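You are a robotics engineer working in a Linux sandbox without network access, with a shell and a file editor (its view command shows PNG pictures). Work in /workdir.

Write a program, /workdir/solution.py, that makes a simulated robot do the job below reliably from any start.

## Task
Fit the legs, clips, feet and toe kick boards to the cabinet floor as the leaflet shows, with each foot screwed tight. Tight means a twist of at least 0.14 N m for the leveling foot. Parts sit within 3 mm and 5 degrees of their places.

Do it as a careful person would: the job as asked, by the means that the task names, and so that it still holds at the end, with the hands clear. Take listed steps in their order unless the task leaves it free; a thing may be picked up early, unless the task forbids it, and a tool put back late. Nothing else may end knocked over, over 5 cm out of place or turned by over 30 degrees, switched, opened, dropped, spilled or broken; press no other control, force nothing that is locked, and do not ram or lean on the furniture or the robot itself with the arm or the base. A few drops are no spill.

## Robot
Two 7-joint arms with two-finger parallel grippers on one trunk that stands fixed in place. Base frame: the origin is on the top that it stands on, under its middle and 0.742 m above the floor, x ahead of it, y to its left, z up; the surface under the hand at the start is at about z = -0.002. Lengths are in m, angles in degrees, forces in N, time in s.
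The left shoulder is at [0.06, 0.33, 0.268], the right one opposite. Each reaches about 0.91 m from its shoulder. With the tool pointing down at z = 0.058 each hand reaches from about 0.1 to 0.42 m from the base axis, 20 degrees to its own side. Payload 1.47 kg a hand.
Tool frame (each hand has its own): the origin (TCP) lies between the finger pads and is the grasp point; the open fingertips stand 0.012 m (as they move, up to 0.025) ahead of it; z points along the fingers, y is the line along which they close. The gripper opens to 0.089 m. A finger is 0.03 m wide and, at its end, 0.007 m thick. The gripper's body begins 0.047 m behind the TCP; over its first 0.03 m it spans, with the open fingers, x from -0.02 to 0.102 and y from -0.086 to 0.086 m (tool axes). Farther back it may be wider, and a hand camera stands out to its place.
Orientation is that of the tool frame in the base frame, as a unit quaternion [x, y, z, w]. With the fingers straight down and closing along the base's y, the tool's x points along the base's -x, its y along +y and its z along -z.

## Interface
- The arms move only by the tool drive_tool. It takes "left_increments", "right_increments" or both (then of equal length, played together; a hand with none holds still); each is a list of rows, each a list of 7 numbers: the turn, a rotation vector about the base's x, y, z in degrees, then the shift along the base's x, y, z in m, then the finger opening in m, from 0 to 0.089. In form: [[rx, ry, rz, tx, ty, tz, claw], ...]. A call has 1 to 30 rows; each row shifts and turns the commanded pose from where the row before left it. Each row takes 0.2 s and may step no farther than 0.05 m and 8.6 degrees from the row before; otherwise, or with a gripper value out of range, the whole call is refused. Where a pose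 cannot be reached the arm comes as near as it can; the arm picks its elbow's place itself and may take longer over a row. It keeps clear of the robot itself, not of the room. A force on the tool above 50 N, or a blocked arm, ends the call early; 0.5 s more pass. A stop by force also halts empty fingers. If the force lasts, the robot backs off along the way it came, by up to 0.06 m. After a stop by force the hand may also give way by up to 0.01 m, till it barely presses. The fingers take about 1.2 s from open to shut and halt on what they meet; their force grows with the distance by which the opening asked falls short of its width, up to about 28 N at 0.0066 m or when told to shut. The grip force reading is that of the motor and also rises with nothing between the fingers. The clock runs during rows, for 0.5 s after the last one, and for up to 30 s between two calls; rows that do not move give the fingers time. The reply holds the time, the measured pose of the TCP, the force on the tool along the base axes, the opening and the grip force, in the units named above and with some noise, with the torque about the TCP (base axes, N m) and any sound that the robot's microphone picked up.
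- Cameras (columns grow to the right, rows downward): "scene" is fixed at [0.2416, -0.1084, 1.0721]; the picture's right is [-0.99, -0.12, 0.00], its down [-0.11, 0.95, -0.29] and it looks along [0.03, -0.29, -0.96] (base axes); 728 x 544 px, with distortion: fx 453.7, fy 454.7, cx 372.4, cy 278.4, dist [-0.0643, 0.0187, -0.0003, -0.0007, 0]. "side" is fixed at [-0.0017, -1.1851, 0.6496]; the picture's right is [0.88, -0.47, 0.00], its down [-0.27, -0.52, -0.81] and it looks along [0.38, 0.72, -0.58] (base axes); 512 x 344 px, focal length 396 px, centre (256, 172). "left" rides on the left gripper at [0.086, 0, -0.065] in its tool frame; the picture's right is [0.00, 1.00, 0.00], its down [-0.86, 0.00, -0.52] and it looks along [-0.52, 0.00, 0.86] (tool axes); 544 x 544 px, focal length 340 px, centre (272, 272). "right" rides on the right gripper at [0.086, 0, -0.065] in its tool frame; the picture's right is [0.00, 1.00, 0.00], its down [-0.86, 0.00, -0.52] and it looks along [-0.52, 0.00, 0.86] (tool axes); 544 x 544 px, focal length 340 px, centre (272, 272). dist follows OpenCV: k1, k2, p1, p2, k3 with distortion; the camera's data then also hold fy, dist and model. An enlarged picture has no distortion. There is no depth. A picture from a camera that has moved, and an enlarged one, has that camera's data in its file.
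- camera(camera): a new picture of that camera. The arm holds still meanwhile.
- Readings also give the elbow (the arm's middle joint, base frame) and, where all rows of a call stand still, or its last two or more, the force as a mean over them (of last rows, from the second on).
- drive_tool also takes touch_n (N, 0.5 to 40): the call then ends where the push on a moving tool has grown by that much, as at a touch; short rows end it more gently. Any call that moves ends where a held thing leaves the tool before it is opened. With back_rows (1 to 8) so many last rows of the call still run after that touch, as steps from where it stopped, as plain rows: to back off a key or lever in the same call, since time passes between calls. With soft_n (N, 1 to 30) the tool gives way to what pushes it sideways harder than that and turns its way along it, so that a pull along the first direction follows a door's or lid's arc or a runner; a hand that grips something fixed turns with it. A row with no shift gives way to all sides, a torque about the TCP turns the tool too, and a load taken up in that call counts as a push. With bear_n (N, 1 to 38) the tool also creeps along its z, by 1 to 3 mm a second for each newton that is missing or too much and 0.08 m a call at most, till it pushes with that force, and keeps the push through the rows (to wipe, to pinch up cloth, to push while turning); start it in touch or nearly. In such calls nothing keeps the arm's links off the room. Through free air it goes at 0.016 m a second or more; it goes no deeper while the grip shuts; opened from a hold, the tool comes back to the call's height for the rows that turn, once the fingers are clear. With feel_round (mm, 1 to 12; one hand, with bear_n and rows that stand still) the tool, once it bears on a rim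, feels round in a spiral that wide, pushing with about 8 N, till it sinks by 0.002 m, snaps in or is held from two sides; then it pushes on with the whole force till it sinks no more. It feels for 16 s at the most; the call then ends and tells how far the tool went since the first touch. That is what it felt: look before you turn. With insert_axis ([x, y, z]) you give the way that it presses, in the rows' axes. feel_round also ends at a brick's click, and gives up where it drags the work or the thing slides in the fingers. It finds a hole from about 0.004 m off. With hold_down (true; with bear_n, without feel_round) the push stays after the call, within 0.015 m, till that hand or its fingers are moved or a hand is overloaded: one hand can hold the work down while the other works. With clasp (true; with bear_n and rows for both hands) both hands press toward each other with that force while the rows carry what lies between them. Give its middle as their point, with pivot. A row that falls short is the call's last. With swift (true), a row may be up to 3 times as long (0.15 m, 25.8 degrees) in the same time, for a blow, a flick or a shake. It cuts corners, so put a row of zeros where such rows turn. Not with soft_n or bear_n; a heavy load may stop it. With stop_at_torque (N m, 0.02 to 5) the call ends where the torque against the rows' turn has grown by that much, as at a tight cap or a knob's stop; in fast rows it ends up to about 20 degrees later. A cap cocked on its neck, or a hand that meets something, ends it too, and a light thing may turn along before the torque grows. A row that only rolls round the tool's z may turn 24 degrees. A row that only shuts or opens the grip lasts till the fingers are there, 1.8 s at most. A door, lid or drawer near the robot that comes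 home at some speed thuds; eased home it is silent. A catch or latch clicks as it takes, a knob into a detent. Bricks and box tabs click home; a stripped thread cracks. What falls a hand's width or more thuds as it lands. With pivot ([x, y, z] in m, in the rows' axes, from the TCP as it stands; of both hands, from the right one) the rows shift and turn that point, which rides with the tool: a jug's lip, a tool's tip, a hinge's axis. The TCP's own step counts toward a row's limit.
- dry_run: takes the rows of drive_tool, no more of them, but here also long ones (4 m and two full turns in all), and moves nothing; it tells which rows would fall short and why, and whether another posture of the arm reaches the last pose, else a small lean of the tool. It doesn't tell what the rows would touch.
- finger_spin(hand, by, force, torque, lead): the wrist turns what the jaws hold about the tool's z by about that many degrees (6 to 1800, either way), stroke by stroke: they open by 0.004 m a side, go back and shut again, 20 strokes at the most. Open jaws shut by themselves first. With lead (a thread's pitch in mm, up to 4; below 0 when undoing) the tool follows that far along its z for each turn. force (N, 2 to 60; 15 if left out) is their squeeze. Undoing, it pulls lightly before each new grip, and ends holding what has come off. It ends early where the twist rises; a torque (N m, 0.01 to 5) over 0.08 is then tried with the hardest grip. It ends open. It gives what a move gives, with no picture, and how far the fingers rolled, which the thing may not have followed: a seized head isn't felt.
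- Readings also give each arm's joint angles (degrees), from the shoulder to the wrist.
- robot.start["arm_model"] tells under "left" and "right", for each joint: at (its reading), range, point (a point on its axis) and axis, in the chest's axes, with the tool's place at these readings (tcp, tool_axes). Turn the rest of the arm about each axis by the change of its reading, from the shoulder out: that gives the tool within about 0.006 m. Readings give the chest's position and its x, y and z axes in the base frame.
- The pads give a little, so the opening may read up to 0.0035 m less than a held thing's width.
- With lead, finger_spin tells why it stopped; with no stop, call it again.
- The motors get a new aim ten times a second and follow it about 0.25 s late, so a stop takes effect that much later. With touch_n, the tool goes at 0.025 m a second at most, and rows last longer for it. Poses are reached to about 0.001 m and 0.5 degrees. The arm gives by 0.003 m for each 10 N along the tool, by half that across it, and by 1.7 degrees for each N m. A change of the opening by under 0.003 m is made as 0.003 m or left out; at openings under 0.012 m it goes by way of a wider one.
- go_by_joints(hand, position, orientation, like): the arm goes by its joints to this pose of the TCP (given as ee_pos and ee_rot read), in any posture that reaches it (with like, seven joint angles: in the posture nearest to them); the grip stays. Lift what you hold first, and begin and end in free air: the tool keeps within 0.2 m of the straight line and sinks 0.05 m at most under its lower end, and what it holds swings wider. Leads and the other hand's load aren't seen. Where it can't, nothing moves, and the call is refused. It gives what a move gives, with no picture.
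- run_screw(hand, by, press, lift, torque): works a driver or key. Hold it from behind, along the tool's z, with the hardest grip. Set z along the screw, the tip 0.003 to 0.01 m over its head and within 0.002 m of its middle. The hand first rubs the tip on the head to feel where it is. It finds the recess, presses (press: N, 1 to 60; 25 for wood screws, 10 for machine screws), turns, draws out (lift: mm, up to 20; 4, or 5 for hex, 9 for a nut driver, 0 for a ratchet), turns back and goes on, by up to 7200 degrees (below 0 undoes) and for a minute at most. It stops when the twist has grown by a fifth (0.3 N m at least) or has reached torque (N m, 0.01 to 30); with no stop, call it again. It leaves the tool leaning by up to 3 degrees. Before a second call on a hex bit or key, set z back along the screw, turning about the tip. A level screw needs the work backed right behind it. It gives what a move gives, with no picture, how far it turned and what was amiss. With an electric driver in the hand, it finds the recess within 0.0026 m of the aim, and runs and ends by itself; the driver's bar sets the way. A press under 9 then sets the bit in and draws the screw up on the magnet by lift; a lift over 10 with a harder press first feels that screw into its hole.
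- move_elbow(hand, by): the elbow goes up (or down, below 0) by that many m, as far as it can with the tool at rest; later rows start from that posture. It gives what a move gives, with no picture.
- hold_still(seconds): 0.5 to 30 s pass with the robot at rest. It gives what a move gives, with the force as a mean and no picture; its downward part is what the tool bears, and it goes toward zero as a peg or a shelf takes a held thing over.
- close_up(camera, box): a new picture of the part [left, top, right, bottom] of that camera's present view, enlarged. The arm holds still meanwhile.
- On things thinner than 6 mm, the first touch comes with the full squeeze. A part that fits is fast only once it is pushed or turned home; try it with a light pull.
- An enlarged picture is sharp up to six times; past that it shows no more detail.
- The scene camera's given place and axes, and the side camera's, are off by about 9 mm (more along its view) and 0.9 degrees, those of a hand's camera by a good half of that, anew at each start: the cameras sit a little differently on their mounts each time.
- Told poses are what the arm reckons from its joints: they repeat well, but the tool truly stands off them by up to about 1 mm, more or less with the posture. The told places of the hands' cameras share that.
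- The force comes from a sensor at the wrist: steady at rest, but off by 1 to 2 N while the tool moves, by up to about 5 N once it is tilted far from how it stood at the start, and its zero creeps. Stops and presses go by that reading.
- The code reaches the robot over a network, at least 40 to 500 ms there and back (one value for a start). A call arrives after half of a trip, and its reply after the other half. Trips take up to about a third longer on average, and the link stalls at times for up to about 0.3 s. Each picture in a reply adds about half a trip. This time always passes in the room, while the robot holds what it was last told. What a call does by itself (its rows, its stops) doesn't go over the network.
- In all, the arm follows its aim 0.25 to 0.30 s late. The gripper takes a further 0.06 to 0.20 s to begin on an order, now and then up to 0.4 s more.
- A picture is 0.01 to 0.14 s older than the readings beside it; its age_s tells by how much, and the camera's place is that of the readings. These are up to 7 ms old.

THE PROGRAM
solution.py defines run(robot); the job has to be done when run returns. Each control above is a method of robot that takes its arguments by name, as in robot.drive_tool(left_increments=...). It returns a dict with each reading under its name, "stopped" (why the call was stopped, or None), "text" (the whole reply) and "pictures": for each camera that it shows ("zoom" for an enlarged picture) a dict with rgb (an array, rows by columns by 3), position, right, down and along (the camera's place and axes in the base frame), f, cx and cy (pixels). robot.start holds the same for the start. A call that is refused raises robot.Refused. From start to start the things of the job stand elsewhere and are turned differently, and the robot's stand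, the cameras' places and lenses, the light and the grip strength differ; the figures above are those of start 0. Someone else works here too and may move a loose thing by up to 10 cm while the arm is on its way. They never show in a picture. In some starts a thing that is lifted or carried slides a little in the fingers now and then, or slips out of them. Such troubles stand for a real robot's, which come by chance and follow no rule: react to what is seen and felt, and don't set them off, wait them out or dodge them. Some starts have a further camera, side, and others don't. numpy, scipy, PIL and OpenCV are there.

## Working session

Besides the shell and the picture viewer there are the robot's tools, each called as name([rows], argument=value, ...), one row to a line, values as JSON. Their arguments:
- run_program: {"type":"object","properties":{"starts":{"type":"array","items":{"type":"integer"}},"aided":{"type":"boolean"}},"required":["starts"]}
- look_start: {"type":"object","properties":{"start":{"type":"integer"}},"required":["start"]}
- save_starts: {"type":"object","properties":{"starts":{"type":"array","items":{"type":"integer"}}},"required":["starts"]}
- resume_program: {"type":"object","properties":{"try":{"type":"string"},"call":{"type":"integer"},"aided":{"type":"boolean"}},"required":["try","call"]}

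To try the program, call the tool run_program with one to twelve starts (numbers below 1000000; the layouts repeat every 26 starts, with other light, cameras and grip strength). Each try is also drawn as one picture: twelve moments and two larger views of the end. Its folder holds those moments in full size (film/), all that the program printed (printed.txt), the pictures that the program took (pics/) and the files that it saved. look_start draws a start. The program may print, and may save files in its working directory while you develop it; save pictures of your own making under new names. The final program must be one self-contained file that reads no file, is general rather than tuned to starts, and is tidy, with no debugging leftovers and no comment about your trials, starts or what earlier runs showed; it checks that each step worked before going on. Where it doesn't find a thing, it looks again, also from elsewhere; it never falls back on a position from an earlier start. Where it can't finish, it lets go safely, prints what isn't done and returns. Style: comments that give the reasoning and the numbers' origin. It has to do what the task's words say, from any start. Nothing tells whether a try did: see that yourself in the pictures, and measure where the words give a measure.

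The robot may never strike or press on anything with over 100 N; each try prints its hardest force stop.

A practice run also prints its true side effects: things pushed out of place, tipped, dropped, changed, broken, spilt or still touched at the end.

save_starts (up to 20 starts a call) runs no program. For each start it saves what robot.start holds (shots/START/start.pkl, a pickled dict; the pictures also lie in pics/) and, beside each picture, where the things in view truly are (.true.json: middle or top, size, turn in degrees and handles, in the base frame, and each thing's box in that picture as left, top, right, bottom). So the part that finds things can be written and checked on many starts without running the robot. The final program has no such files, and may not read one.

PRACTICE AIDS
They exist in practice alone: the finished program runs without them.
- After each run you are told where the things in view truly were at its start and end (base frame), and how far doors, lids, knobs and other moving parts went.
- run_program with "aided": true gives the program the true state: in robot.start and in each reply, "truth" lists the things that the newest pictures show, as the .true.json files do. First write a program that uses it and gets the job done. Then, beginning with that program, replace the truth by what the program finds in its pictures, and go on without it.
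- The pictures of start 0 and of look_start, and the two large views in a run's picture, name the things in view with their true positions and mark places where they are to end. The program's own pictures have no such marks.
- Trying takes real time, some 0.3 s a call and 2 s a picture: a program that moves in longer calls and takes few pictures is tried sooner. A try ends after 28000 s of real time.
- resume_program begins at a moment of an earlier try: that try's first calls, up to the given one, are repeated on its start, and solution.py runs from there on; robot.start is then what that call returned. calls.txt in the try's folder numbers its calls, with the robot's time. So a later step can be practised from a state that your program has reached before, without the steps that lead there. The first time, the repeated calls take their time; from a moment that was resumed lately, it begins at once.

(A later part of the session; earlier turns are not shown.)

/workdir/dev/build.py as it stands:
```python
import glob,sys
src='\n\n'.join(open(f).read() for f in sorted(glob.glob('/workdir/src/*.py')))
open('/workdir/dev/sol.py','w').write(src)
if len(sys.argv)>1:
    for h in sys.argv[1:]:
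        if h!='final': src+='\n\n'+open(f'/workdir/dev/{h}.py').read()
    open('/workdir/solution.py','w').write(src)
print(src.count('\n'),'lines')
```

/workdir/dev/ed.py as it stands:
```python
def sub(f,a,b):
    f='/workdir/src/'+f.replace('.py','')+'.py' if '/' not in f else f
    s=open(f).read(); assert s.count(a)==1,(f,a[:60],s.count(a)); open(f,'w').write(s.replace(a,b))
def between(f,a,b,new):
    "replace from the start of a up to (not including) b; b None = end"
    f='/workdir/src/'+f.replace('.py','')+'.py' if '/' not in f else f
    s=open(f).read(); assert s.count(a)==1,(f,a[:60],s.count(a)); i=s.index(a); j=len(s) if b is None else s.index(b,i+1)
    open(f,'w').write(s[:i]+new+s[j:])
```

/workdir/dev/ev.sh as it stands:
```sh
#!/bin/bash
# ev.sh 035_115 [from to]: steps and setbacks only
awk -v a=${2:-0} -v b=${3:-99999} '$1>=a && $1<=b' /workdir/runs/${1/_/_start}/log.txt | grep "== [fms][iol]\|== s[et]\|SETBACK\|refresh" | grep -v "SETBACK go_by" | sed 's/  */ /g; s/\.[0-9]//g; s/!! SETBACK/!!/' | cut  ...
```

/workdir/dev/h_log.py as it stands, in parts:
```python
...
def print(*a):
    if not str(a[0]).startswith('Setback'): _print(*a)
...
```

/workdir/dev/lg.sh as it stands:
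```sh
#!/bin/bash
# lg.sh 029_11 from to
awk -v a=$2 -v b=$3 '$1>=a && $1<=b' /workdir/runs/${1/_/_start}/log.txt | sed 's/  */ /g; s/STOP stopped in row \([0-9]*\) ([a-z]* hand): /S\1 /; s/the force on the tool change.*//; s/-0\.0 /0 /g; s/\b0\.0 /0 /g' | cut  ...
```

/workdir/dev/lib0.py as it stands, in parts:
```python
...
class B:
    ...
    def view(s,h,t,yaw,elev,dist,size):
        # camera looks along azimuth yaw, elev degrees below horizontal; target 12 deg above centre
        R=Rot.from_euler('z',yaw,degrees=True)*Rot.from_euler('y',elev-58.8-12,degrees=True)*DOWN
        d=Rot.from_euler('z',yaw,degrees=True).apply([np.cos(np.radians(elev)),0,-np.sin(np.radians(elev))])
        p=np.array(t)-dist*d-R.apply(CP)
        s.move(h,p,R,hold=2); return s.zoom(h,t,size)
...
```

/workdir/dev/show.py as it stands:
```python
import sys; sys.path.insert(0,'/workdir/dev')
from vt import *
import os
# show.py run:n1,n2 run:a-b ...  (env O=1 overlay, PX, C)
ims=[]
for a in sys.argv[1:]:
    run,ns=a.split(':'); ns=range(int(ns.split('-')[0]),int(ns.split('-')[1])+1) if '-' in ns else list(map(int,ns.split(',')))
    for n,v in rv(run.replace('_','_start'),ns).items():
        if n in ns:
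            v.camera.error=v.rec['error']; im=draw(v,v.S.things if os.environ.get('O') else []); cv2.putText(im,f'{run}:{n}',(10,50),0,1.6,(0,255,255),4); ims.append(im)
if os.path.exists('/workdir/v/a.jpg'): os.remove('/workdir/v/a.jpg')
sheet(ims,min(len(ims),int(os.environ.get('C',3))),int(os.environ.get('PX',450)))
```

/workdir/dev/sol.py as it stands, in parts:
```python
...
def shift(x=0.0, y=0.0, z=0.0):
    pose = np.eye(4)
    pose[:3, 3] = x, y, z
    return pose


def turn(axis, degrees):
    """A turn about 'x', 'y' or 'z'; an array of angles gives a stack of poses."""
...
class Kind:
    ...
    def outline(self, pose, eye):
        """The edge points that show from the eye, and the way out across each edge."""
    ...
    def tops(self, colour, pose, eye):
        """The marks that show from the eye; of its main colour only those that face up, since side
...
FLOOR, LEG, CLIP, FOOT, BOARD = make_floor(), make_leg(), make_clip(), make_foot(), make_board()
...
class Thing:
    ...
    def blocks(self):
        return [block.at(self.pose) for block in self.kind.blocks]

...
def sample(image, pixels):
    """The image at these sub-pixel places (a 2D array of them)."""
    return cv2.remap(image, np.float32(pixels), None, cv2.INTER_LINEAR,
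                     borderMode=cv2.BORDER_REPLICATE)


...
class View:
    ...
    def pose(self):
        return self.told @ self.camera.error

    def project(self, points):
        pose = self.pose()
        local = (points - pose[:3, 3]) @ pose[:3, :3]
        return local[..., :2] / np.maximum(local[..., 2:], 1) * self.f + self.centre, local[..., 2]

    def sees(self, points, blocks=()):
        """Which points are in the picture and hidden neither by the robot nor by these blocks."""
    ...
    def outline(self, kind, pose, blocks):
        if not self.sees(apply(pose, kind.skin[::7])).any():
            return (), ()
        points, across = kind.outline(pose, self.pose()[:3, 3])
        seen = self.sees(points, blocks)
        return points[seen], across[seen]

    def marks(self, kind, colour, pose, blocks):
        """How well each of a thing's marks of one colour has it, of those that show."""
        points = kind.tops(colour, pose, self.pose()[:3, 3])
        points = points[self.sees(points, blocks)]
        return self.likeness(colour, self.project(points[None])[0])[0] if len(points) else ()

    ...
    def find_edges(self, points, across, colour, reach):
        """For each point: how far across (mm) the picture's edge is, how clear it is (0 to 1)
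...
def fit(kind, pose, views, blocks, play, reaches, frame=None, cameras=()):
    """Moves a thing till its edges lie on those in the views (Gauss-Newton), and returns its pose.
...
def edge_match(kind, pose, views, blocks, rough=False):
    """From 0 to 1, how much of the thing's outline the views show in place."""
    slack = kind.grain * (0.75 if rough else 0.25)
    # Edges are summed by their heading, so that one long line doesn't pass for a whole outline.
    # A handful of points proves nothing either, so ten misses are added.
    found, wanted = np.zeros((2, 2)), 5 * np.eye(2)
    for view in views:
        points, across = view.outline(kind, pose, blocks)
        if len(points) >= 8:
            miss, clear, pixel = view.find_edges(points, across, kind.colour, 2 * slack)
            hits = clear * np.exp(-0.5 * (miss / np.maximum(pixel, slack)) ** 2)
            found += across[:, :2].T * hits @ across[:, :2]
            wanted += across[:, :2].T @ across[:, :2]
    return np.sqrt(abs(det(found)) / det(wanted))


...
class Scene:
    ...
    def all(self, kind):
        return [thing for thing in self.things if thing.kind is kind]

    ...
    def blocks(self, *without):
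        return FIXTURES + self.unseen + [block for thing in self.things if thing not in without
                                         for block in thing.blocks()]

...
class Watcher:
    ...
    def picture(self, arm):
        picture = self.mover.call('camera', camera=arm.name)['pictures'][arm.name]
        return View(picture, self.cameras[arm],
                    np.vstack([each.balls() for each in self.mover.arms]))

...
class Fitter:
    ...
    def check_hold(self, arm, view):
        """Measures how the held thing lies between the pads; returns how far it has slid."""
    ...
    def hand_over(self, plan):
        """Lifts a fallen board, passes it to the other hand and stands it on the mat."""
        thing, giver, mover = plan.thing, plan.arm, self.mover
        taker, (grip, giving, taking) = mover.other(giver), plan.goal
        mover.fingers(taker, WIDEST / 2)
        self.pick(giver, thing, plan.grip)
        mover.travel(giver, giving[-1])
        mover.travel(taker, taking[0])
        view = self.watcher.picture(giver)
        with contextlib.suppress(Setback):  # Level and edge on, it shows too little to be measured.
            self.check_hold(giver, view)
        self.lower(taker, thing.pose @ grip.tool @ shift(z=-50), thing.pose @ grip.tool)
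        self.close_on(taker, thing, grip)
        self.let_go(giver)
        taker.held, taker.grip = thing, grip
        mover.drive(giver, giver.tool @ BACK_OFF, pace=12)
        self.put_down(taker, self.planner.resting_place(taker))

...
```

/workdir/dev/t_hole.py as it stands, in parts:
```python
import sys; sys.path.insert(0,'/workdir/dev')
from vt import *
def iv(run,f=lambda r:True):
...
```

View /workdir/v/a.jpg

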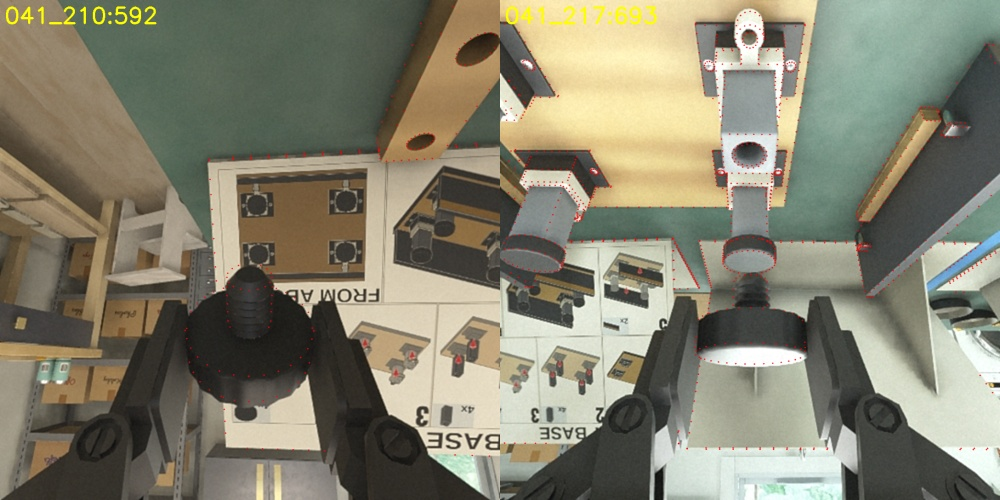

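```bash
cd /workdir && head -12 dev/t_hole.py; cat > dev/t_axes.py <<'EOF'
import sys; sys.path.insert(0,'/workdir/dev')
from t_hole import *
import collections
def em(kind,pose,view,blocks,ax):
    slack=kind.grain*.25; found,wanted=np.zeros((2,2)),5*np.eye(2)
    p,a=view.outline(kind,pose,blocks)
    if len(p)<8: return 0
    miss,clear,pixel=view.find_edges(p,a,kind.colour,2*slack); hits=clear*np.exp(-.5*(miss/np.maximum(pixel,slack))**2); a=a@ax
    return np.sqrt(abs(det(a.T*hits@a))/det(wanted+a.T@a))
R=collections.defaultdict(list)
for run in sys.argv[1].split(','):
  for v in iv(run.replace('_','_start'),lambda r:r['held'] is not None):
    t=v.S.things[v.rec['held']]; T=v.rec['tool']@v.rec['hold']; k=t.kind; pads=v.rec['tool']@shift(z=12)
    T=fit(k,T,[v],(),(1,0.3,1,0.01,1,0.01),(3,2,1,1),pads); E=np.eye(3)[:,:2]; C=v.pose()[:3,:2]
    R[k.name].append((em(k,T,v,(),E),em(k,T,v,(),C)))
    W=pads@turn('y',30)@shift(z=10)@inv(pads)@T; R[k.name+' wrong'].append((em(k,W,v,(),E),em(k,W,v,(),C)))
for k,x in sorted(R.items()): print(k,len(x),np.percentile(x,[0,5,50,100],axis=0).T.round(2).tolist())
EOF
python3 dev/t_axes.py 041_210,041_217,041_215,041_222,041_225,042_217
```

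```text
import sys; sys.path.insert(0,'/workdir/dev')
from vt import *
def iv(run,f=lambda r:True):
    V=pickle.load(open(f'/workdir/runs/{run}/views.pkl','rb')); cams={}; i0=next(i for i,r in enumerate(V) if len(r['things'])>1)
    err={r['arm']:r['error'] for r in V[i0:]}
    for i,r in enumerate(V):
        if i<i0:
            if r['arm'] not in err: continue
            r.update(things=V[i0]['things'],error=err[r['arm']],table=V[i0]['table'],home=V[i0]['home'])
        if not f(r) and len(getattr(cams.get(r['arm']),'mats',[]))>2: continue
        pic=dict(r['pic'],rgb=cv2.imdecode(r['png'],1)); c=cams.setdefault(r['arm'],Camera(pic,r['tool'])); c.error=r['error']
        v=View(pic,c,r['balls']); v.rgb=pic['rgb']; v.rec=r
board 23 [[0.22, 0.54, 0.6, 0.68], [0.5, 0.51, 0.56, 0.64]]
board wrong 23 [[0.04, 0.1, 0.12, 0.16], [0.13, 0.13, 0.17, 0.22]]
clip 44 [[0.65, 0.66, 0.75, 0.8], [0.68, 0.71, 0.77, 0.83]]
clip wrong 44 [[0.16, 0.19, 0.33, 0.4], [0.16, 0.19, 0.34, 0.4]]
foot 45 [[0.27, 0.35, 0.54, 0.66], [0.48, 0.51, 0.58, 0.7]]
foot wrong 45 [[0.14, 0.15, 0.22, 0.31], [0.15, 0.16, 0.23, 0.38]]
leg 41 [[0.55, 0.55, 0.59, 0.65], [0.55, 0.58, 0.63, 0.75]]
leg wrong 41 [[0.09, 0.11, 0.25, 0.38], [0.15, 0.2, 0.27, 0.38]]
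```

```bash
cd /workdir && cat > /tmp/e.py <<'EOF'
from ed import *
sub('40_vision','''    # Edges are summed by their heading, so that one long line doesn't pass for a whole outline.
    # A handful of points proves nothing either, so ten misses are added.
''','''    # Edges are summed by their heading (on the table, or in the one picture), so that one long line
    # doesn't pass for a whole outline. A few points prove nothing either, so ten misses are added.
    axes = (views[0].pose() if len(views) == 1 else np.eye(3))[:3, :2]
''')
sub('40_vision','''            found += across[:, :2].T * hits @ across[:, :2]
            wanted += across[:, :2].T @ across[:, :2]
''','''            across = across @ axes
            found += across.T * hits @ across
            wanted += across.T @ across
''')
sub('80_fitting','''        view = self.watcher.picture(giver)
        with contextlib.suppress(Setback):  # Level and edge on, it shows too little to be measured.
            self.check_hold(giver, view)
''','''        self.check_hold(giver, self.watcher.picture(giver))
''')
EOF
PYTHONPATH=dev python3 /tmp/e.py; cat dev/h_drop.py; python3 dev/build.py h_log
```

```text
# ---- dev hook: forced drops
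_DR=dict(rng=None,n=0,due=False)
_pk=Fitter.pick
def _pick(s,arm,thing,grip):
    if _DR['rng'] is None: _DR['rng']=np.random.default_rng(int(s.mover.robot.start['pictures']['right']['rgb'].sum())+_SEED)
    last=thing.kind is BOARD and not _DR.get('b') and (len(s.scene.loose(BOARD))==1 or _DR['rng'].random()<.5)
    _DR['due']=(last and _BOARD) or (thing.kind is not BOARD and _DR['n']<_MAXD and _DR['rng'].random()<_PD)
    if last: _DR['b']=1
    _pk(s,arm,thing,grip)
Fitter.pick=_pick
_sw=Mover.swing_through
def _swing(s,arm,stops):
    if arm.held and _DR['due']:
        r=_DR['rng']; _DR['due']=False; _DR['n']+=1; Q=[arm.joints]+stops; u=max(r.uniform(-.2,1),0.01)*len(stops); i=int(u); q=Q[i]+(u-i)*(Q[i+1]-Q[i])
        _sw(s,arm,stops[:i]+[q]); _log('!! SETBACK FORCED DROP',arm.held.kind.name,_p(arm.held.pose))
        d=unit(arm.frames(Q[i+1])[0,6,:3,3]-arm.tool[:3,3])*r.uniform(0,12); w=r.normal(0,1.5,3)
        s.robot.drive_tool(**{arm.name+'_increments':[[*w,*d/1000,min(arm.width+25,89)/1000]]*3})
        s.fingers(arm,0)
    return _sw(s,arm,stops)
Mover.swing_through=_swing
_SEED,_BOARD,_MAXD,_PD=0,True,3,.22
2337 lines
```

run_program(starts=[226,227,229,231,232,233,130,156,112,224], aided=true)

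```text
start 226: the program ran to its end; ended at 1245 s after 622 calls; force stops 0; side effects: none; picture: runs/043_start226/film.png
truly, at the start (base frame, m): cabinet floor middle [0.302, 0.002, 0.011], turned -83.0 degrees; cabinet leg middle [0.172, 0.347, 0.034], turned -51.0 degrees; toe kick clip middle [0.274, -0.447, -0.002], turned 17.0 degrees; cabinet leg middle [0.31, 0.321, 0.034], turned 92.0 degrees; toe kick clip middle [0.337, -0.395, -0.002], turned 5.0 degrees; cabinet leg middle [0.414, 0.275, 0.034], turned 96.0 degrees; toe kick clip middle [0.398, -0.476, -0.002], turned 159.0 degrees; cabinet leg middle [0.21, 0.294, 0.034], turned 81.0 degrees; toe kick clip middle [0.147, -0.439, -0.002], turned -111.0 degrees; toe kick board middle [0.278, 0.194, 0.041], turned -172.0 degrees; toe kick board middle [0.363, -0.181, 0.041], turned 11.0 degrees; leveling foot middle [0.197, -0.326, 0.009], turned -16.0 degrees; leveling foot middle [0.425, -0.264, 0.006], turned -2.0 degrees; leveling foot middle [0.139, -0.105, 0.009], turned -114.0 degrees; leveling foot middle [0.463, -0.388, 0.009], turned -36.0 degrees; leaflet middle [0.621, -0.231, 0.124], turned -84.0 degrees
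truly, at the end (base frame, m): cabinet floor middle [0.304, 0.002, 0.011], turned -83.0 degrees; cabinet leg middle [0.366, -0.082, 0.055], turned -173.0 degrees; toe kick clip middle [0.253, -0.095, 0.037], turned -84.0 degrees; cabinet leg middle [0.263, -0.094, 0.055], turned -174.0 degrees; toe kick clip middle [0.232, 0.084, 0.038], turned -83.0 degrees; cabinet leg middle [0.345, 0.097, 0.055], turned 95.0 degrees; toe kick clip middle [0.355, 0.098, 0.037], turned 95.0 degrees; cabinet leg middle [0.242, 0.085, 0.055], turned -173.0 degrees; toe kick clip middle [0.377, -0.08, 0.038], turned 97.0 degrees; toe kick board middle [0.398, 0.012, 0.054], turned 97.0 degrees; toe kick board middle [0.212, -0.01, 0.054], turned -83.0 degrees; leveling foot middle [0.263, -0.094, 0.094], turned -105.0 degrees; leveling foot middle [0.242, 0.085, 0.094], turned 93.0 degrees; leveling foot middle [0.366, -0.082, 0.094], turned -71.0 degrees; leveling foot middle [0.345, 0.097, 0.094], turned 145.0 degrees; short brown tile middle [0.166, 0.648, -0.004], turned -88.0 degrees
All parts are fitted.

start 227: the program ran to its end; ended at 1307 s after 660 calls; force stops 0; side effects: none; picture: runs/043_start227/film.png
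truly, at the start (base frame, m): cabinet floor middle [0.249, -0.262, 0.011], turned -96.0 degrees; cabinet leg middle [0.253, 0.04, 0.034], turned -25.0 degrees; toe kick clip middle [0.102, -0.672, -0.001], turned 19.0 degrees; cabinet leg middle [0.093, -0.222, 0.034], turned 129.0 degrees; toe kick clip middle [0.18, -0.644, -0.001], turned -2.0 degrees; cabinet leg middle [0.095, -0.165, 0.034], turned -27.0 degrees; toe kick clip middle [0.317, -0.657, -0.001], turned 99.0 degrees; cabinet leg middle [0.272, 0.131, 0.034], turned -39.0 degrees; toe kick clip middle [0.19, -0.727, -0.001], turned -98.0 degrees; toe kick board middle [0.394, 0.045, 0.037], turned -96.0 degrees; toe kick board middle [0.042, -0.462, 0.037], turned 169.0 degrees; leveling foot middle [0.004, -0.65, 0.009], turned -135.0 degrees; leveling foot middle [0.015, -0.554, 0.009], turned -174.0 degrees; leveling foot middle [0.243, -0.636, 0.009], turned 85.0 degrees; leveling foot middle [0.337, -0.564, 0.014], turned -91.0 degrees; leaflet middle [0.524, -0.073, 0.124], turned 84.0 degrees
truly, at the end (base frame, m): cabinet floor middle [0.284, -0.243, 0.011], turned -95.0 degrees; cabinet leg middle [0.328, -0.338, 0.055], turned -5.0 degrees; toe kick clip middle [0.339, -0.339, 0.038], turned 85.0 degrees; cabinet leg middle [0.241, -0.149, 0.055], turned 174.0 degrees; toe kick clip middle [0.214, -0.327, 0.038], turned -96.0 degrees; cabinet leg middle [0.224, -0.328, 0.055], turned -6.0 degrees; toe kick clip middle [0.231, -0.148, 0.038], turned -96.0 degrees; cabinet leg middle [0.345, -0.159, 0.055], turned -5.0 degrees; toe kick clip middle [0.355, -0.16, 0.038], turned 85.0 degrees; toe kick board middle [0.378, -0.253, 0.055], turned 85.0 degrees; toe kick board middle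 [0.191, -0.235, 0.055], turned -96.0 degrees; leveling foot middle [0.241, -0.149, 0.094], turned -61.0 degrees; leveling foot middle [0.328, -0.338, 0.094], turned -94.0 degrees; leveling foot middle [0.345, -0.159, 0.094], turned 167.0 degrees; leveling foot middle [0.224, -0.328, 0.094], turned 94.0 degrees; foot holder middle [0.229, -0.563, 0.005], turned -91.0 degrees
All parts are fitted.

start 229: the program ran to its end; ended at 1565 s after 831 calls; force stops 0; side effects: none; picture: runs/043_start229/film.png
truly, at the start (base frame, m): cabinet floor middle [0.277, -0.322, 0.01], turned -7.0 degrees; cabinet leg middle [0.042, -0.224, 0.033], turned 176.0 degrees; toe kick clip middle [0.097, -0.796, -0.002], turned -23.0 degrees; cabinet leg middle [0.277, -0.089, 0.033], turned -31.0 degrees; toe kick clip middle [0.189, -0.776, -0.002], turned -14.0 degrees; cabinet leg middle [0.097, -0.082, 0.033], turned -97.0 degrees; toe kick clip middle [0.305, -0.798, -0.002], turned 27.0 degrees; cabinet leg middle [0.346, -0.072, 0.033], turned 34.0 degrees; toe kick clip middle [0.386, -0.758, -0.002], turned -4.0 degrees; toe kick board middle [0.236, 0.059, 0.036], turned 32.0 degrees; toe kick board middle [0.296, -0.527, 0.041], turned -6.0 degrees; leveling foot middle [0.046, -0.497, 0.008], turned -153.0 degrees; leveling foot middle [0.212, -0.617, 0.006], turned -119.0 degrees; leveling foot middle [0.099, -0.577, 0.008], turned -53.0 degrees; leveling foot middle [0.385, -0.622, 0.006], turned -7.0 degrees; leaflet middle [0.564, -0.169, 0.123], turned 88.0 degrees
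truly, at the end (base frame, m): cabinet floor middle [0.316, -0.331, 0.01], turned -7.0 degrees; cabinet leg middle [0.399, -0.393, 0.054], turned -7.0 degrees; toe kick clip middle [0.398, -0.404, 0.037], turned -7.0 degrees; cabinet leg middle [0.22, -0.372, 0.054], turned -7.0 degrees; toe kick clip middle [0.219, -0.382, 0.037], turned 173.0 degrees; cabinet leg middle [0.232, -0.269, 0.054], turned -8.0 degrees; toe kick clip middle [0.412, -0.28, 0.037], turned 172.0 degrees; cabinet leg middle [0.411, -0.29, 0.054], turned -98.0 degrees; toe kick clip middle [0.234, -0.258, 0.037], turned 172.0 degrees; toe kick board middle [0.327, -0.238, 0.054], turned -7.0 degrees; toe kick board middle [0.304, -0.424, 0.054], turned -7.0 degrees; leveling foot middle [0.22, -0.372, 0.093], turned 44.0 degrees; leveling foot middle [0.411, -0.29, 0.093], turned -10.0 degrees; leveling foot middle [0.399, -0.393, 0.093], turned -65.0 degrees; leveling foot middle [0.232, -0.269, 0.093], turned 124.0 degrees; foot holder middle [0.293, -0.659, 0.004], turned -92.0 degrees
All parts are fitted.

start 231: the program ran to its end; ended at 1376 s after 638 calls; force stops 0; side effects: none; picture: runs/043_start231/film.png
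truly, at the start (base frame, m): cabinet floor middle [0.302, -0.267, 0.018], turned -97.0 degrees; cabinet leg middle [0.139, -0.055, 0.041], turned 38.0 degrees; toe kick clip middle [0.052, -0.677, 0.005], turned 59.0 degrees; cabinet leg middle [0.128, -0.152, 0.041], turned -114.0 degrees; toe kick clip middle [0.147, -0.617, 0.005], turned 75.0 degrees; cabinet leg middle [0.255, 0.011, 0.041], turned 178.0 degrees; toe kick clip middle [0.346, -0.714, 0.005], turned -7.0 degrees; cabinet leg middle [0.34, -0.005, 0.041], turned 41.0 degrees; toe kick clip middle [0.246, -0.63, 0.005], turned 59.0 degrees; toe kick board middle [0.313, -0.082, 0.048], turned 166.0 degrees; toe kick board middle [0.217, -0.464, 0.048], turned -6.0 degrees; leveling foot middle [0.101, -0.53, 0.02], turned -97.0 degrees; leveling foot middle [0.017, -0.584, 0.016], turned 110.0 degrees; leveling foot middle [0.361, -0.624, 0.02], turned 174.0 degrees; leveling foot middle [0.278, -0.73, 0.016], turned 95.0 degrees; leaflet middle [0.567, -0.089, 0.131], turned 84.0 degrees
truly, at the end (base frame, m): cabinet floor middle [0.312, -0.265, 0.018], turned -97.0 degrees; cabinet leg middle [0.375, -0.182, 0.062], turned 83.0 degrees; toe kick clip middle [0.363, -0.362, 0.045], turned 83.0 degrees; cabinet leg middle [0.353, -0.361, 0.062], turned -7.0 degrees; toe kick clip middle [0.26, -0.168, 0.045], turned -97.0 degrees; cabinet leg middle [0.249, -0.348, 0.062], turned 82.0 degrees; toe kick clip middle [0.385, -0.183, 0.045], turned 83.0 degrees; cabinet leg middle [0.271, -0.169, 0.062], turned 82.0 degrees; toe kick clip middle [0.239, -0.346, 0.045], turned -98.0 degrees; toe kick board middle [0.218, -0.254, 0.061], turned -97.0 degrees; toe kick board middle [0.406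, -0.276, 0.061], turned 83.0 degrees; leveling foot middle [0.271, -0.169, 0.101], turned 18.0 degrees; leveling foot middle [0.353, -0.361, 0.101], turned 100.0 degrees; leveling foot middle [0.375, -0.182, 0.101], turned -62.0 degrees; leveling foot middle [0.249, -0.348, 0.101], turned 82.0 degrees; foot holder middle [0.262, -0.558, 0.011], turned -96.0 degrees
All parts are fitted.

start 232: the program ran to its end; ended at 1420 s after 647 calls; force stops 0; side effects: none; picture: runs/043_start232/film.png
truly, at the start (base frame, m): cabinet floor middle [0.292, -0.318, 0.018], turned 94.0 degrees; cabinet leg middle [0.224, 0.026, 0.041], turned -141.0 degrees; toe kick clip middle [-0.003, -0.688, 0.006], turned 152.0 degrees; cabinet leg middle [0.361, 0.106, 0.041], turned 68.0 degrees; toe kick clip middle [0.268, -0.689, 0.006], turned -22.0 degrees; cabinet leg middle [0.156, -0.014, 0.041], turned -166.0 degrees; toe kick clip middle [0.094, -0.564, 0.006], turned 3.0 degrees; cabinet leg middle [0.328, 0.009, 0.041], turned 169.0 degrees; toe kick clip middle [0.354, -0.78, 0.006], turned 60.0 degrees; toe kick board middle [0.29, -0.115, 0.049], turned 170.0 degrees; toe kick board middle [0.282, -0.496, 0.049], turned -6.0 degrees; leveling foot middle [0.236, -0.601, 0.021], turned -103.0 degrees; leveling foot middle [0.23, -0.771, 0.016], turned -57.0 degrees; leveling foot middle [0.009, -0.504, 0.016], turned 2.0 degrees; leveling foot middle [0.325, -0.57, 0.013], turned -153.0 degrees; leaflet middle [0.571, -0.13, 0.131], turned 84.0 degrees
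truly, at the end (base frame, m): cabinet floor middle [0.326, -0.31, 0.018], turned 95.0 degrees; cabinet leg middle [0.282, -0.404, 0.062], turned -86.0 degrees; toe kick clip middle [0.381, -0.215, 0.045], turned 93.0 degrees; cabinet leg middle [0.267, -0.224, 0.062], turned 93.0 degrees; toe kick clip middle [0.396, -0.395, 0.045], turned 93.0 degrees; cabinet leg middle [0.371, -0.216, 0.062], turned -177.0 degrees; toe kick clip middle [0.257, -0.225, 0.045], turned -87.0 degrees; cabinet leg middle [0.386, -0.395, 0.062], turned -87.0 degrees; toe kick clip middle [0.272, -0.404, 0.045], turned -86.0 degrees; toe kick board middle [0.42, -0.303, 0.062], turned 95.0 degrees; toe kick board middle [0.233, -0.317, 0.062], turned -86.0 degrees; leveling foot middle [0.386, -0.395, 0.101], turned -90.0 degrees; leveling foot middle [0.371, -0.216, 0.101], turned 119.0 degrees; leveling foot middle [0.282, -0.404, 0.101], turned -119.0 degrees; leveling foot middle [0.267, -0.224, 0.101], turned 147.0 degrees; foot holder middle [0.271, -0.603, 0.012], turned -96.0 degrees
All parts are fitted.

start 233: the program ran to its end; ended at 1251 s after 595 calls; force stops 0; side effects: none; picture: runs/043_start233/film.png
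truly, at the start (base frame, m): cabinet floor middle [0.301, -0.181, 0.017], turned -101.0 degrees; cabinet leg middle [0.093, -0.064, 0.04], turned 132.0 degrees; toe kick clip middle [0.064, -0.603, 0.005], turned 89.0 degrees; cabinet leg middle [0.087, 0.17, 0.04], turned -65.0 degrees; toe kick clip middle [0.015, -0.475, 0.005], turned -169.0 degrees; cabinet leg middle [0.339, 0.128, 0.04], turned 32.0 degrees; toe kick clip middle [0.159, -0.633, 0.005], turned -9.0 degrees; cabinet leg middle [0.422, -0.009, 0.04], turned 129.0 degrees; toe kick clip middle [0.357, -0.643, 0.005], turned 30.0 degrees; toe kick board middle [0.284, 0.241, 0.043], turned -3.0 degrees; toe kick board middle [0.247, -0.428, 0.043], turned -5.0 degrees; leveling foot middle [0.27, -0.597, 0.015], turned 132.0 degrees; leveling foot middle [0.035, -0.132, 0.015], turned 19.0 degrees; leveling foot middle [0.292, -0.509, 0.02], turned -92.0 degrees; leveling foot middle [0.364, -0.512, 0.02], turned -92.0 degrees; leaflet middle [0.561, -0.003, 0.13], turned 85.0 degrees
truly, at the end (base frame, m): cabinet floor middle [0.302, -0.18, 0.017], turned -101.0 degrees; cabinet leg middle [0.337, -0.278, 0.061], turned -101.0 degrees; toe kick clip middle [0.257, -0.08, 0.044], turned -102.0 degrees; cabinet leg middle [0.267, -0.082, 0.061], turned -12.0 degrees; toe kick clip middle [0.224, -0.257, 0.044], turned -101.0 degrees; cabinet leg middle [0.234, -0.259, 0.061], turned 79.0 degrees; toe kick clip middle [0.347, -0.28, 0.044], turned 79.0 degrees; cabinet leg middle [0.37, -0.101, 0.061], turned 169.0 degrees; toe kick clip middle [0.38, -0.103, 0.044], turned 79.0 degrees; toe kick board middle [0.21, -0.163, 0.061], turned -100.0 degrees; toe kick board middle [0.396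, -0.198, 0.061], turned 80.0 degrees; leveling foot middle [0.267, -0.082, 0.1], turned 115.0 degrees; leveling foot middle [0.337, -0.278, 0.1], turned -29.0 degrees; leveling foot middle [0.37, -0.101, 0.1], turned -123.0 degrees; leveling foot middle [0.234, -0.259, 0.101], turned 149.0 degrees
All parts are fitted.

start 130: the program ran to its end; ended at 1349 s after 599 calls; force stops 0; side effects: none; picture: runs/043_start130/film.png
truly, at the start (base frame, m): cabinet floor middle [0.269, -0.288, 0.011], turned -90.0 degrees; cabinet leg middle [0.034, -0.153, 0.034], turned 29.0 degrees; toe kick clip middle [0.312, -0.776, -0.001], turned -104.0 degrees; cabinet leg middle [0.263, -0.021, 0.034], turned -90.0 degrees; toe kick clip middle [0.093, -0.479, -0.001], turned 143.0 degrees; cabinet leg middle [0.245, 0.066, 0.034], turned 16.0 degrees; toe kick clip middle [0.207, -0.742, -0.001], turned -30.0 degrees; cabinet leg middle [0.105, -0.042, 0.034], turned 37.0 degrees; toe kick clip middle [0.403, -0.736, -0.001], turned -35.0 degrees; toe kick board middle [0.276, -0.106, 0.042], turned -176.0 degrees; toe kick board middle [0.287, -0.481, 0.042], turned 3.0 degrees; leveling foot middle [0.146, -0.561, 0.013], turned -153.0 degrees; leveling foot middle [0.053, -0.614, 0.009], turned 11.0 degrees; leveling foot middle [0.182, -0.66, 0.009], turned -85.0 degrees; leveling foot middle [0.315, -0.671, 0.009], turned -25.0 degrees; leaflet middle [0.537, -0.083, 0.124], turned 91.0 degrees
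truly, at the end (base frame, m): cabinet floor middle [0.306, -0.277, 0.011], turned -89.0 degrees; cabinet leg middle [0.357, -0.187, 0.055], turned 91.0 degrees; toe kick clip middle [0.243, -0.189, 0.038], turned -90.0 degrees; cabinet leg middle [0.36, -0.367, 0.055], turned -89.0 degrees; toe kick clip middle [0.246, -0.368, 0.038], turned -90.0 degrees; cabinet leg middle [0.256, -0.368, 0.055], turned 90.0 degrees; toe kick clip middle [0.371, -0.367, 0.038], turned 91.0 degrees; toe kick clip middle [0.368, -0.187, 0.038], turned 91.0 degrees; toe kick board middle [0.401, -0.276, 0.055], turned 91.0 degrees; toe kick board middle [0.213, -0.28, 0.055], turned -89.0 degrees; leveling foot middle [0.253, -0.189, 0.094], turned 95.0 degrees; leveling foot middle [0.357, -0.187, 0.094], turned 8.0 degrees; leveling foot middle [0.256, -0.368, 0.094], turned -74.0 degrees; leveling foot middle [0.36, -0.367, 0.094], turned 61.0 degrees; foot holder middle [0.263, -0.585, 0.005], turned -87.0 degrees
All parts are fitted.

start 156: the program ran to its end; ended at 1336 s after 587 calls; force stops 0; side effects: none; picture: runs/043_start156/film.png
truly, at the start (base frame, m): cabinet floor middle [0.318, -0.237, 0.013], turned -90.0 degrees; cabinet leg middle [0.083, -0.101, 0.036], turned 29.0 degrees; toe kick clip middle [0.361, -0.725, 0.001], turned -104.0 degrees; cabinet leg middle [0.312, 0.03, 0.036], turned -90.0 degrees; toe kick clip middle [0.142, -0.427, 0.001], turned 143.0 degrees; cabinet leg middle [0.294, 0.117, 0.036], turned 16.0 degrees; toe kick clip middle [0.256, -0.691, 0.001], turned -30.0 degrees; cabinet leg middle [0.153, 0.009, 0.036], turned 37.0 degrees; toe kick clip middle [0.451, -0.685, 0.001], turned -35.0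 degrees; toe kick board middle [0.325, -0.054, 0.044], turned -176.0 degrees; toe kick board middle [0.336, -0.43, 0.044], turned 3.0 degrees; leveling foot middle [0.195, -0.509, 0.015], turned -153.0 degrees; leveling foot middle [0.102, -0.563, 0.011], turned 11.0 degrees; leveling foot middle [0.231, -0.609, 0.011], turned -85.0 degrees; leveling foot middle [0.364, -0.62, 0.011], turned -25.0 degrees; leaflet middle [0.586, -0.032, 0.126], turned 91.0 degrees
truly, at the end (base frame, m): cabinet floor middle [0.319, -0.237, 0.013], turned -90.0 degrees; cabinet leg middle [0.267, -0.147, 0.057], turned 179.0 degrees; toe kick clip middle [0.382, -0.147, 0.04], turned 90.0 degrees; cabinet leg middle [0.372, -0.327, 0.057], turned -90.0 degrees; toe kick clip middle [0.257, -0.147, 0.04], turned -91.0 degrees; cabinet leg middle [0.371, -0.147, 0.057], turned 90.0 degrees; toe kick clip middle [0.382, -0.327, 0.04], turned 90.0 degrees; cabinet leg middle [0.268, -0.327, 0.057], turned -1.0 degrees; toe kick clip middle [0.257, -0.327, 0.04], turned -91.0 degrees; toe kick board middle [0.225, -0.237, 0.057], turned -90.0 degrees; toe kick board middle [0.415, -0.237, 0.057], turned 90.0 degrees; leveling foot middle [0.267, -0.147, 0.096], turned 1.0 degrees; leveling foot middle [0.372, -0.327, 0.096], turned 8.0 degrees; leveling foot middle [0.268, -0.327, 0.097], turned 167.0 degrees; leveling foot middle [0.371, -0.147, 0.096], turned 60.0 degrees
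All parts are fitted.

start 112: the program ran to its end; ended at 1168 s after 583 calls; force stops 0; side effects: none; picture: runs/043_start112/film.png
truly, at the start (base frame, m): cabinet floor middle [0.336, -0.209, 0.014], turned -77.0 degrees; cabinet leg middle [0.102, -0.195, 0.037], turned -139.0 degrees; toe kick clip middle [0.117, -0.588, 0.001], turned 6.0 degrees; cabinet leg middle [0.085, -0.007, 0.037], turned -82.0 degrees; toe kick clip middle [0.357, -0.6, 0.001], turned 0.0 degrees; cabinet leg middle [0.325, 0.111, 0.037], turned 130.0 degrees; toe kick clip middle [0.213, -0.682, 0.001], turned -40.0 degrees; cabinet leg middle [0.148, 0.103, 0.037], turned -162.0 degrees; toe kick clip middle [0.434, -0.631, 0.001], turned -139.0 degrees; toe kick board middle [0.295, -0.03, 0.044], turned -178.0 degrees; toe kick board middle [0.357, -0.417, 0.044], turned 14.0 degrees; leveling foot middle [0.127, -0.426, 0.012], turned -169.0 degrees; leveling foot middle [0.168, -0.284, 0.012], turned -91.0 degrees; leveling foot middle [0.29, -0.594, 0.012], turned -161.0 degrees; leveling foot middle [0.479, -0.481, 0.017], turned -84.0 degrees; leaflet middle [0.566, 0.032, 0.127], turned 96.0 degrees
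truly, at the end (base frame, m): cabinet floor middle [0.336, -0.208, 0.014], turned -77.0 degrees; cabinet leg middle [0.366, -0.108, 0.058], turned 12.0 degrees; toe kick clip middle [0.296, -0.31, 0.041], turned -78.0 degrees; cabinet leg middle [0.265, -0.132, 0.058], turned 11.0 degrees; toe kick clip middle [0.376, -0.106, 0.041], turned 102.0 degrees; cabinet leg middle [0.306, -0.307, 0.058], turned -168.0 degrees; toe kick clip middle [0.418, -0.281, 0.041], turned 103.0 degrees; cabinet leg middle [0.408, -0.284, 0.058], turned -77.0 degrees; toe kick clip middle [0.255, -0.134, 0.041], turned -79.0 degrees; toe kick board middle [0.428, -0.186, 0.057], turned 103.0 degrees; toe kick board middle [0.245, -0.228, 0.057], turned -77.0 degrees; leveling foot middle [0.366, -0.108, 0.097], turned 80.0 degrees; leveling foot middle [0.408, -0.284, 0.097], turned 82.0 degrees; leveling foot middle [0.265, -0.132, 0.097], turned -154.0 degrees; leveling foot middle [0.306, -0.307, 0.097], turned -75.0 degrees
All parts are fitted.

start 224: the program ran to its end; ended at 1322 s after 618 calls; force stops 0; side effects: none; picture: runs/043_start224/film.png
truly, at the start (base frame, m): cabinet floor middle [0.298, -0.001, 0.014], turned -93.0 degrees; cabinet leg middle [0.27, 0.265, 0.037], turned -164.0 degrees; toe kick clip middle [0.093, -0.423, 0.002], turned -84.0 degrees; cabinet leg middle [0.279, 0.41, 0.037], turned 17.0 degrees; toe kick clip middle [0.24, -0.346, 0.002], turned 91.0 degrees; cabinet leg middle [0.126, 0.25, 0.037], turned 102.0 degrees; toe kick clip middle [0.231, -0.44, 0.002], turned 159.0 degrees; cabinet leg middle [0.373, 0.295, 0.037], turned 25.0 degrees; toe kick clip middle [0.351, -0.373, 0.002], turned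 34.0 degrees; toe kick board middle [0.331, 0.184, 0.045], turned -178.0 degrees; toe kick board middle [0.094, 0.044, 0.04], turned -93.0 degrees; leveling foot middle [0.081, -0.227, 0.012], turned 115.0 degrees; leveling foot middle [0.388, -0.458, 0.012], turned -8.0 degrees; leveling foot middle [0.33, -0.283, 0.017], turned -96.0 degrees; leveling foot middle [0.402, -0.29, 0.017], turned -96.0 degrees; leaflet middle [0.549, -0.279, 0.127], turned -93.0 degrees
truly, at the end (base frame, m): cabinet floor middle [0.299, -0.001, 0.014], turned -93.0 degrees; cabinet leg middle [0.253, 0.091, 0.058], turned 176.0 degrees; toe kick clip middle [0.242, 0.092, 0.041], turned -94.0 degrees; cabinet leg middle [0.346, -0.094, 0.058], turned 85.0 degrees; toe kick clip middle [0.231, -0.087, 0.041], turned -94.0 degrees; cabinet leg middle [0.242, -0.088, 0.058], turned -4.0 degrees; toe kick clip middle [0.356, -0.095, 0.041], turned 84.0 degrees; cabinet leg middle [0.357, 0.085, 0.058], turned -5.0 degrees; toe kick clip middle [0.367, 0.084, 0.041], turned 84.0 degrees; toe kick board middle [0.206, 0.005, 0.058], turned -94.0 degrees; toe kick board middle [0.394, 0.002, 0.058], turned 87.0 degrees; leveling foot middle [0.357, 0.085, 0.097], turned -121.0 degrees; leveling foot middle [0.253, 0.091, 0.097], turned 88.0 degrees; leveling foot middle [0.346, -0.094, 0.097], turned -1.0 degrees; leveling foot middle [0.242, -0.088, 0.097], turned 176.0 degrees
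All parts are fitted.
```

```bash
cd /workdir; for s in 226 227 231 232 233 130 156 112 224; do echo "-- $s" $(dev/ev.sh 043_$s | grep '!!' | head -8); done; dev/ev.sh 043_229 | grep -v "set_in\|finish" | tail -42
```

```text
-- 226
-- 227 583 !! a board slipped out of the fingers
-- 231
-- 232 202 !! a clip is not where it was
-- 233
-- 130 239 !! a clip is not seen in its place
-- 156
-- 112
-- 224
85 == slide right cabinet floor[277 -320 -8|172 t0] g5 [316 -331 -8|172 t0]
97 == fit_part right leg[41 -224 -8|86 t0] g7 [-90 52 21|0 t0]
118 == fit_part right leg[97 -81 -8|82 t0] g0 [90 -52 21|0 t0]
137 == fit_part right leg[276 -87 -8|58 t0] g1 [90 52 21|0 t0]
156 == fit_part right leg[346 -71 -8|33 t0] g1 [-90 -52 21|0 t0]
175 == fit_part right clip[102 -785 -8|-112 t0] g0 [-90 52 39|90 t0]
198 == fit_part right clip[193 -765 -8|-104 t0] g3 [-90 -52 39|-90 t0]
208 !! a clip slipped out of the fingers
221 refresh 4 views; gone new clip[268 -747 -8|-106 t0]
221 == fit_part right clip[302 -788 -8|-62 t0] g3 [-90 -52 39|-90 t0]
245 == fit_part right clip[388 -746 -8|-94 t0] g3 [90 -52 39|-90 t0]
272 == fit_part right clip[268 -747 -8|-106 t0] g24 [90 52 39|90 t0]
293 == fit_part right foot[99 -576 -8|11 t0] g0 [-90 52 86|0 t0]
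360 == fit_part right foot[47 -496 -8|11 t0] g1 [90 52 86|0 t0]
443 == move_aside right foot[209 -629 -5|74 t51] g18 [89 -580 -8|0 t0]
455 == set_down right [89 -580 -8|0 t0]
461 == fit_part right foot[89 -580 -8|0 t0] g0 [-90 -52 86|0 t0]
609 == move_aside right foot[385 -635 -5|89 t51] g6 [336 -780 -5|0 t51]
621 == set_down right [336 -780 -5|0 t51]
627 == fit_part right foot[336 -780 -5|180 t51] g4 [90 -52 86|0 t0]
701 == fit_part right board[296 -532 -3|-6 t0] g0 [0 101 18|180 t0]
722 == fit_part right board[240 53 -8|31 t0] g0 [0 -101 18|0 t0]
730 !! a board slipped out of the fingers
743 refresh 4 views; gone new board[242 50 -3|30 t89]
748 !! a board is not where it was
760 refresh 4 views; gone new
786 == set_down left [250 21 -8|0 t0]
792 == fit_part right board[250 21 -8|0 t0] g0 [0 -101 18|0 t0]
829 refresh 4 views; gone new
```

```bash
cd /workdir && sed -i 's/== \[fms\]\[iol\]/== [fmsh][iola]/' dev/ev.sh; dev/lg.sh 043_229 740 831 | grep "board\|hold\|to[0-9]" | grep -v "stand" | cut -c1-140; O=1 PX=400 C=3 python3 dev/show.py 043_229:734-748
```

```text
743 confirm board False m0.07 step 0 0 0 0 0 0 true-est -22.3 -187.3 -0.2 tilt 0
743 refresh 4 views; gone new board[242.7 50.6 -3.0|30.6 t89.8]
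743 == hand_over right board[242.7 50.6 -3.0|30.6 t89.8] g72 
748 confirm board True m0.42 step 46.8 -77.7 -0.4 -0.1 0.9 -179.9 true-est -0.5 -0.6 0 tilt 90
748 !! SETBACK a board is not where it was
760 confirm board True m0.51 step -0.9 0.1 0 0 0 -0.2 true-est 0.2 -0.8 0 tilt 90
760 == hand_over right board[288.6 -27.0 -3.4|-149.5 t89.8] g72 
764 confirm board True m0.49 step -0.4 -0.3 0 0 0 0.1 true-est 0.6 -0.5 0 tilt 90
765 r d24(-0.1 -0.9 0 -117.0) to5 [346.6 52.2 52.2|-59.3 t0.1] F -0.5 1.0 -1.5 T-0.02 w26.0 
766 confirm board True m0.56 step -0.2 0.1 0 0 0 0.1 true-est 0.9 -0.5 0 tilt 90
767 r d6(0 -1.0 -0.1 -22.7) to5 [345.4 52.1 29.8|-59.4 t0.6] F -0.5 1.0 -1.5 T-0.02 w26.0 
775 hold m0.46 slid 6.9 step 1.0 0 -0.6 7.4 true-est 0.5 -2.1 -6.0 tilt 133
776 l d19(0.1 0.8 -62.0 -68.1) to5 [330.3 35.3 267.9|-180.0 t52.2] F 0 1.1 1.2 T-0.03 w44.4 
786 hold m0.45 slid 0.2 step 0 0.2 0 0 true-est 0.6 -0.4 -4.2 tilt 178
789 l d28(0.1 -0.2 -0.1 -140.0) to4 [250.4 22.0 85.6|-0.2 t0.3] F 0 0.8 0.1 T-0.04 w12.1 
790 l d16(0.2 -0.4 0 -23.8) to2.5 [250.3 22.3 80.5|-0.1 t0.2] F -0.4 1.2 -0.4 T0.00 w12.1 S6 
792 == fit_part right board[250.0 21.9 -8.8|0 t0.0] g0 [0 -101.3 18.0|0 t0.0]
799 confirm board True m0.46 step 2.6 0.2 0 0 0 0.2 true-est -0.6 -0.3 -0.2 tilt 180
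800 r d21(0 2.0 1.3 -100.6) to5 [252.1 24.2 116.3|0.1 t0.3] F -0.6 1.1 -1.7 T-0.02 w25.7 
801 confirm board True m0.51 step 0 0.1 0 0 0 0 true-est -0.6 -0.4 -0.2 tilt 180
802 r d9(0 0.5 -2.0 -39.5) to5 [252.6 22.0 76.1|0.1 t0.3] F -0.7 1.2 -1.8 T-0.02 w25.7 
808 hold m0.48 slid 0.4 step 0 0.4 0 0 true-est 0.6 -1.3 -0.1 tilt 179
809 r d21(0.1 -0.8 0.1 -100.9) to5 [327.5 -229.6 136.5|173.2 t0.3] F -0.3 1.1 -4.0 T-0.01 w12.1 
810 hold m0.53 slid 2.1 step -0.3 0.2 0.4 0.7 true-est 0.1 -0.9 0.5 tilt 180
811 r d6(0.2 -0.9 -0.4 -22.3) to5 [326.3 -230.1 113.9|173.6 t0.7] F -0.5 1.1 -4.1 T-0.02 w12.1 
812 r d17(-0.2 0.3 0.1 -16.7) to8 [326.5 -230.4 97.1|173.6 t0.7] F -0.4 1.1 -3.9 T-0.02 w12.1 
813 r d6(-0.2 0.1 0.4 -16.6) to29.9 [329.2 -229.1 90.5|173.2 t1.2] F -6.3 -2.9 18.6 T0.13 w12.1 
817 confirm board True m0.49 step 0 0.1 -0.1 0 0 -0.2 true-est 0.6 -1.3 -0.1 tilt 180
829 confirm board True m0.67 step -0.5 0 -0.8 0 0 0.1 true-est -0.2 -0.5 0.1 tilt 0
829 confirm board True m0.65 step 0.6 0 0.2 0 0 0.1 true-est -0.3 -1.6 -0.3 tilt 180
```

View /workdir/v/a.jpg

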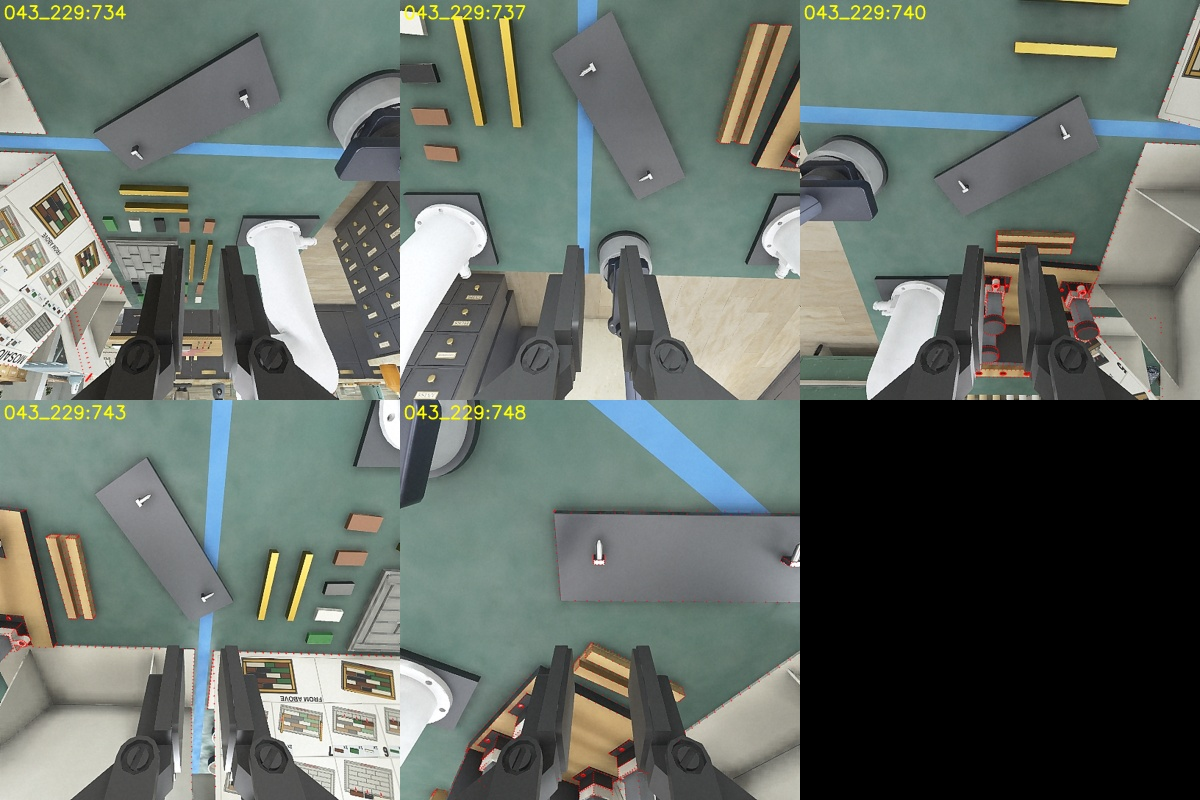

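```bash
cd /workdir && cat > /tmp/r.py <<'EOF'
import sys; sys.path.insert(0,'/workdir/dev')
from t_hole import *
for v in iv('043_start229',lambda r:r['n']>=748 and r['held'] is None):
    t=max(v.S.all(BOARD),key=lambda t:t.pose[1,3]); B=v.S.blocks(t); o=[]
    for T in t.pose,t.pose@BOARD.flips[1]:
        o.append(' '.join(c[0]+str(np.round(v.marks(BOARD,c,T,B),1)).replace(' ',',').replace(',,',',') for c in('gold','steel')))
    if v.rec['n'] in(748,751,766,801):
        p=BOARD.tops('steel',T if v.rec['n']>748 else t.pose,v.pose()[:3,3]); p=p[v.sees(p,B)]; o.append(sample(v.tone,v.project(p[None])[0])[0].astype(float).round(2).tolist() if len(p) else '')
    print(v.rec['n'],*o,sep=' | ')
EOF
python3 /tmp/r.py; O=1 PX=400 C=3 python3 dev/show.py 043_229:799,801,820-829
```

```text
748 | g[] s[1.] | g[] s[1.,1.,1.] | [[0.18, 0.07, 0.86]]
751 | g[] s[1.,1.] | g[] s[1.,1.] | [[0.18, 0.07, 0.45], [0.17, 0.06, 0.16]]
754 | g[] s[1.,1.] | g[] s[1.,1.]
757 | g[] s[1.] | g[] s[1.,1.]
760 | g[] s[1.,1.] | g[] s[0.,0.,1.,1.]
764 | g[] s[1.] | g[] s[0.,1.,1.]
766 | g[] s[0.4] | g[] s[0.,1.] | [[0.14, 0.12, -0.66], [0.18, 0.06, 0.57]]
799 | g[] s[0.6,1.,] | g[] s[]
801 | g[] s[0.,1.] | g[] s[] | 
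817 | g[] s[0.,0.] | g[] s[]
820 | g[0.,0.,0.,0.,0.] s[] | g[1.,1.] s[]
823 | g[] s[0.5,0.7] | g[] s[]
826 | g[] s[] | g[] s[]
829 | g[] s[0.] | g[] s[]Traceback (most recent call last):
  File "/workdir/dev/show.py", line 7, in <module>
    run,ns=a.split(':'); ns=range(int(ns.split('-')[0]),int(ns.split('-')[1])+1) if '-' in ns else list(map(int,ns.split(',')))
                                  ~~~^^^^^^^^^^^^^^^^^^
ValueError: invalid literal for int() with base 10: '799,801,820'
```

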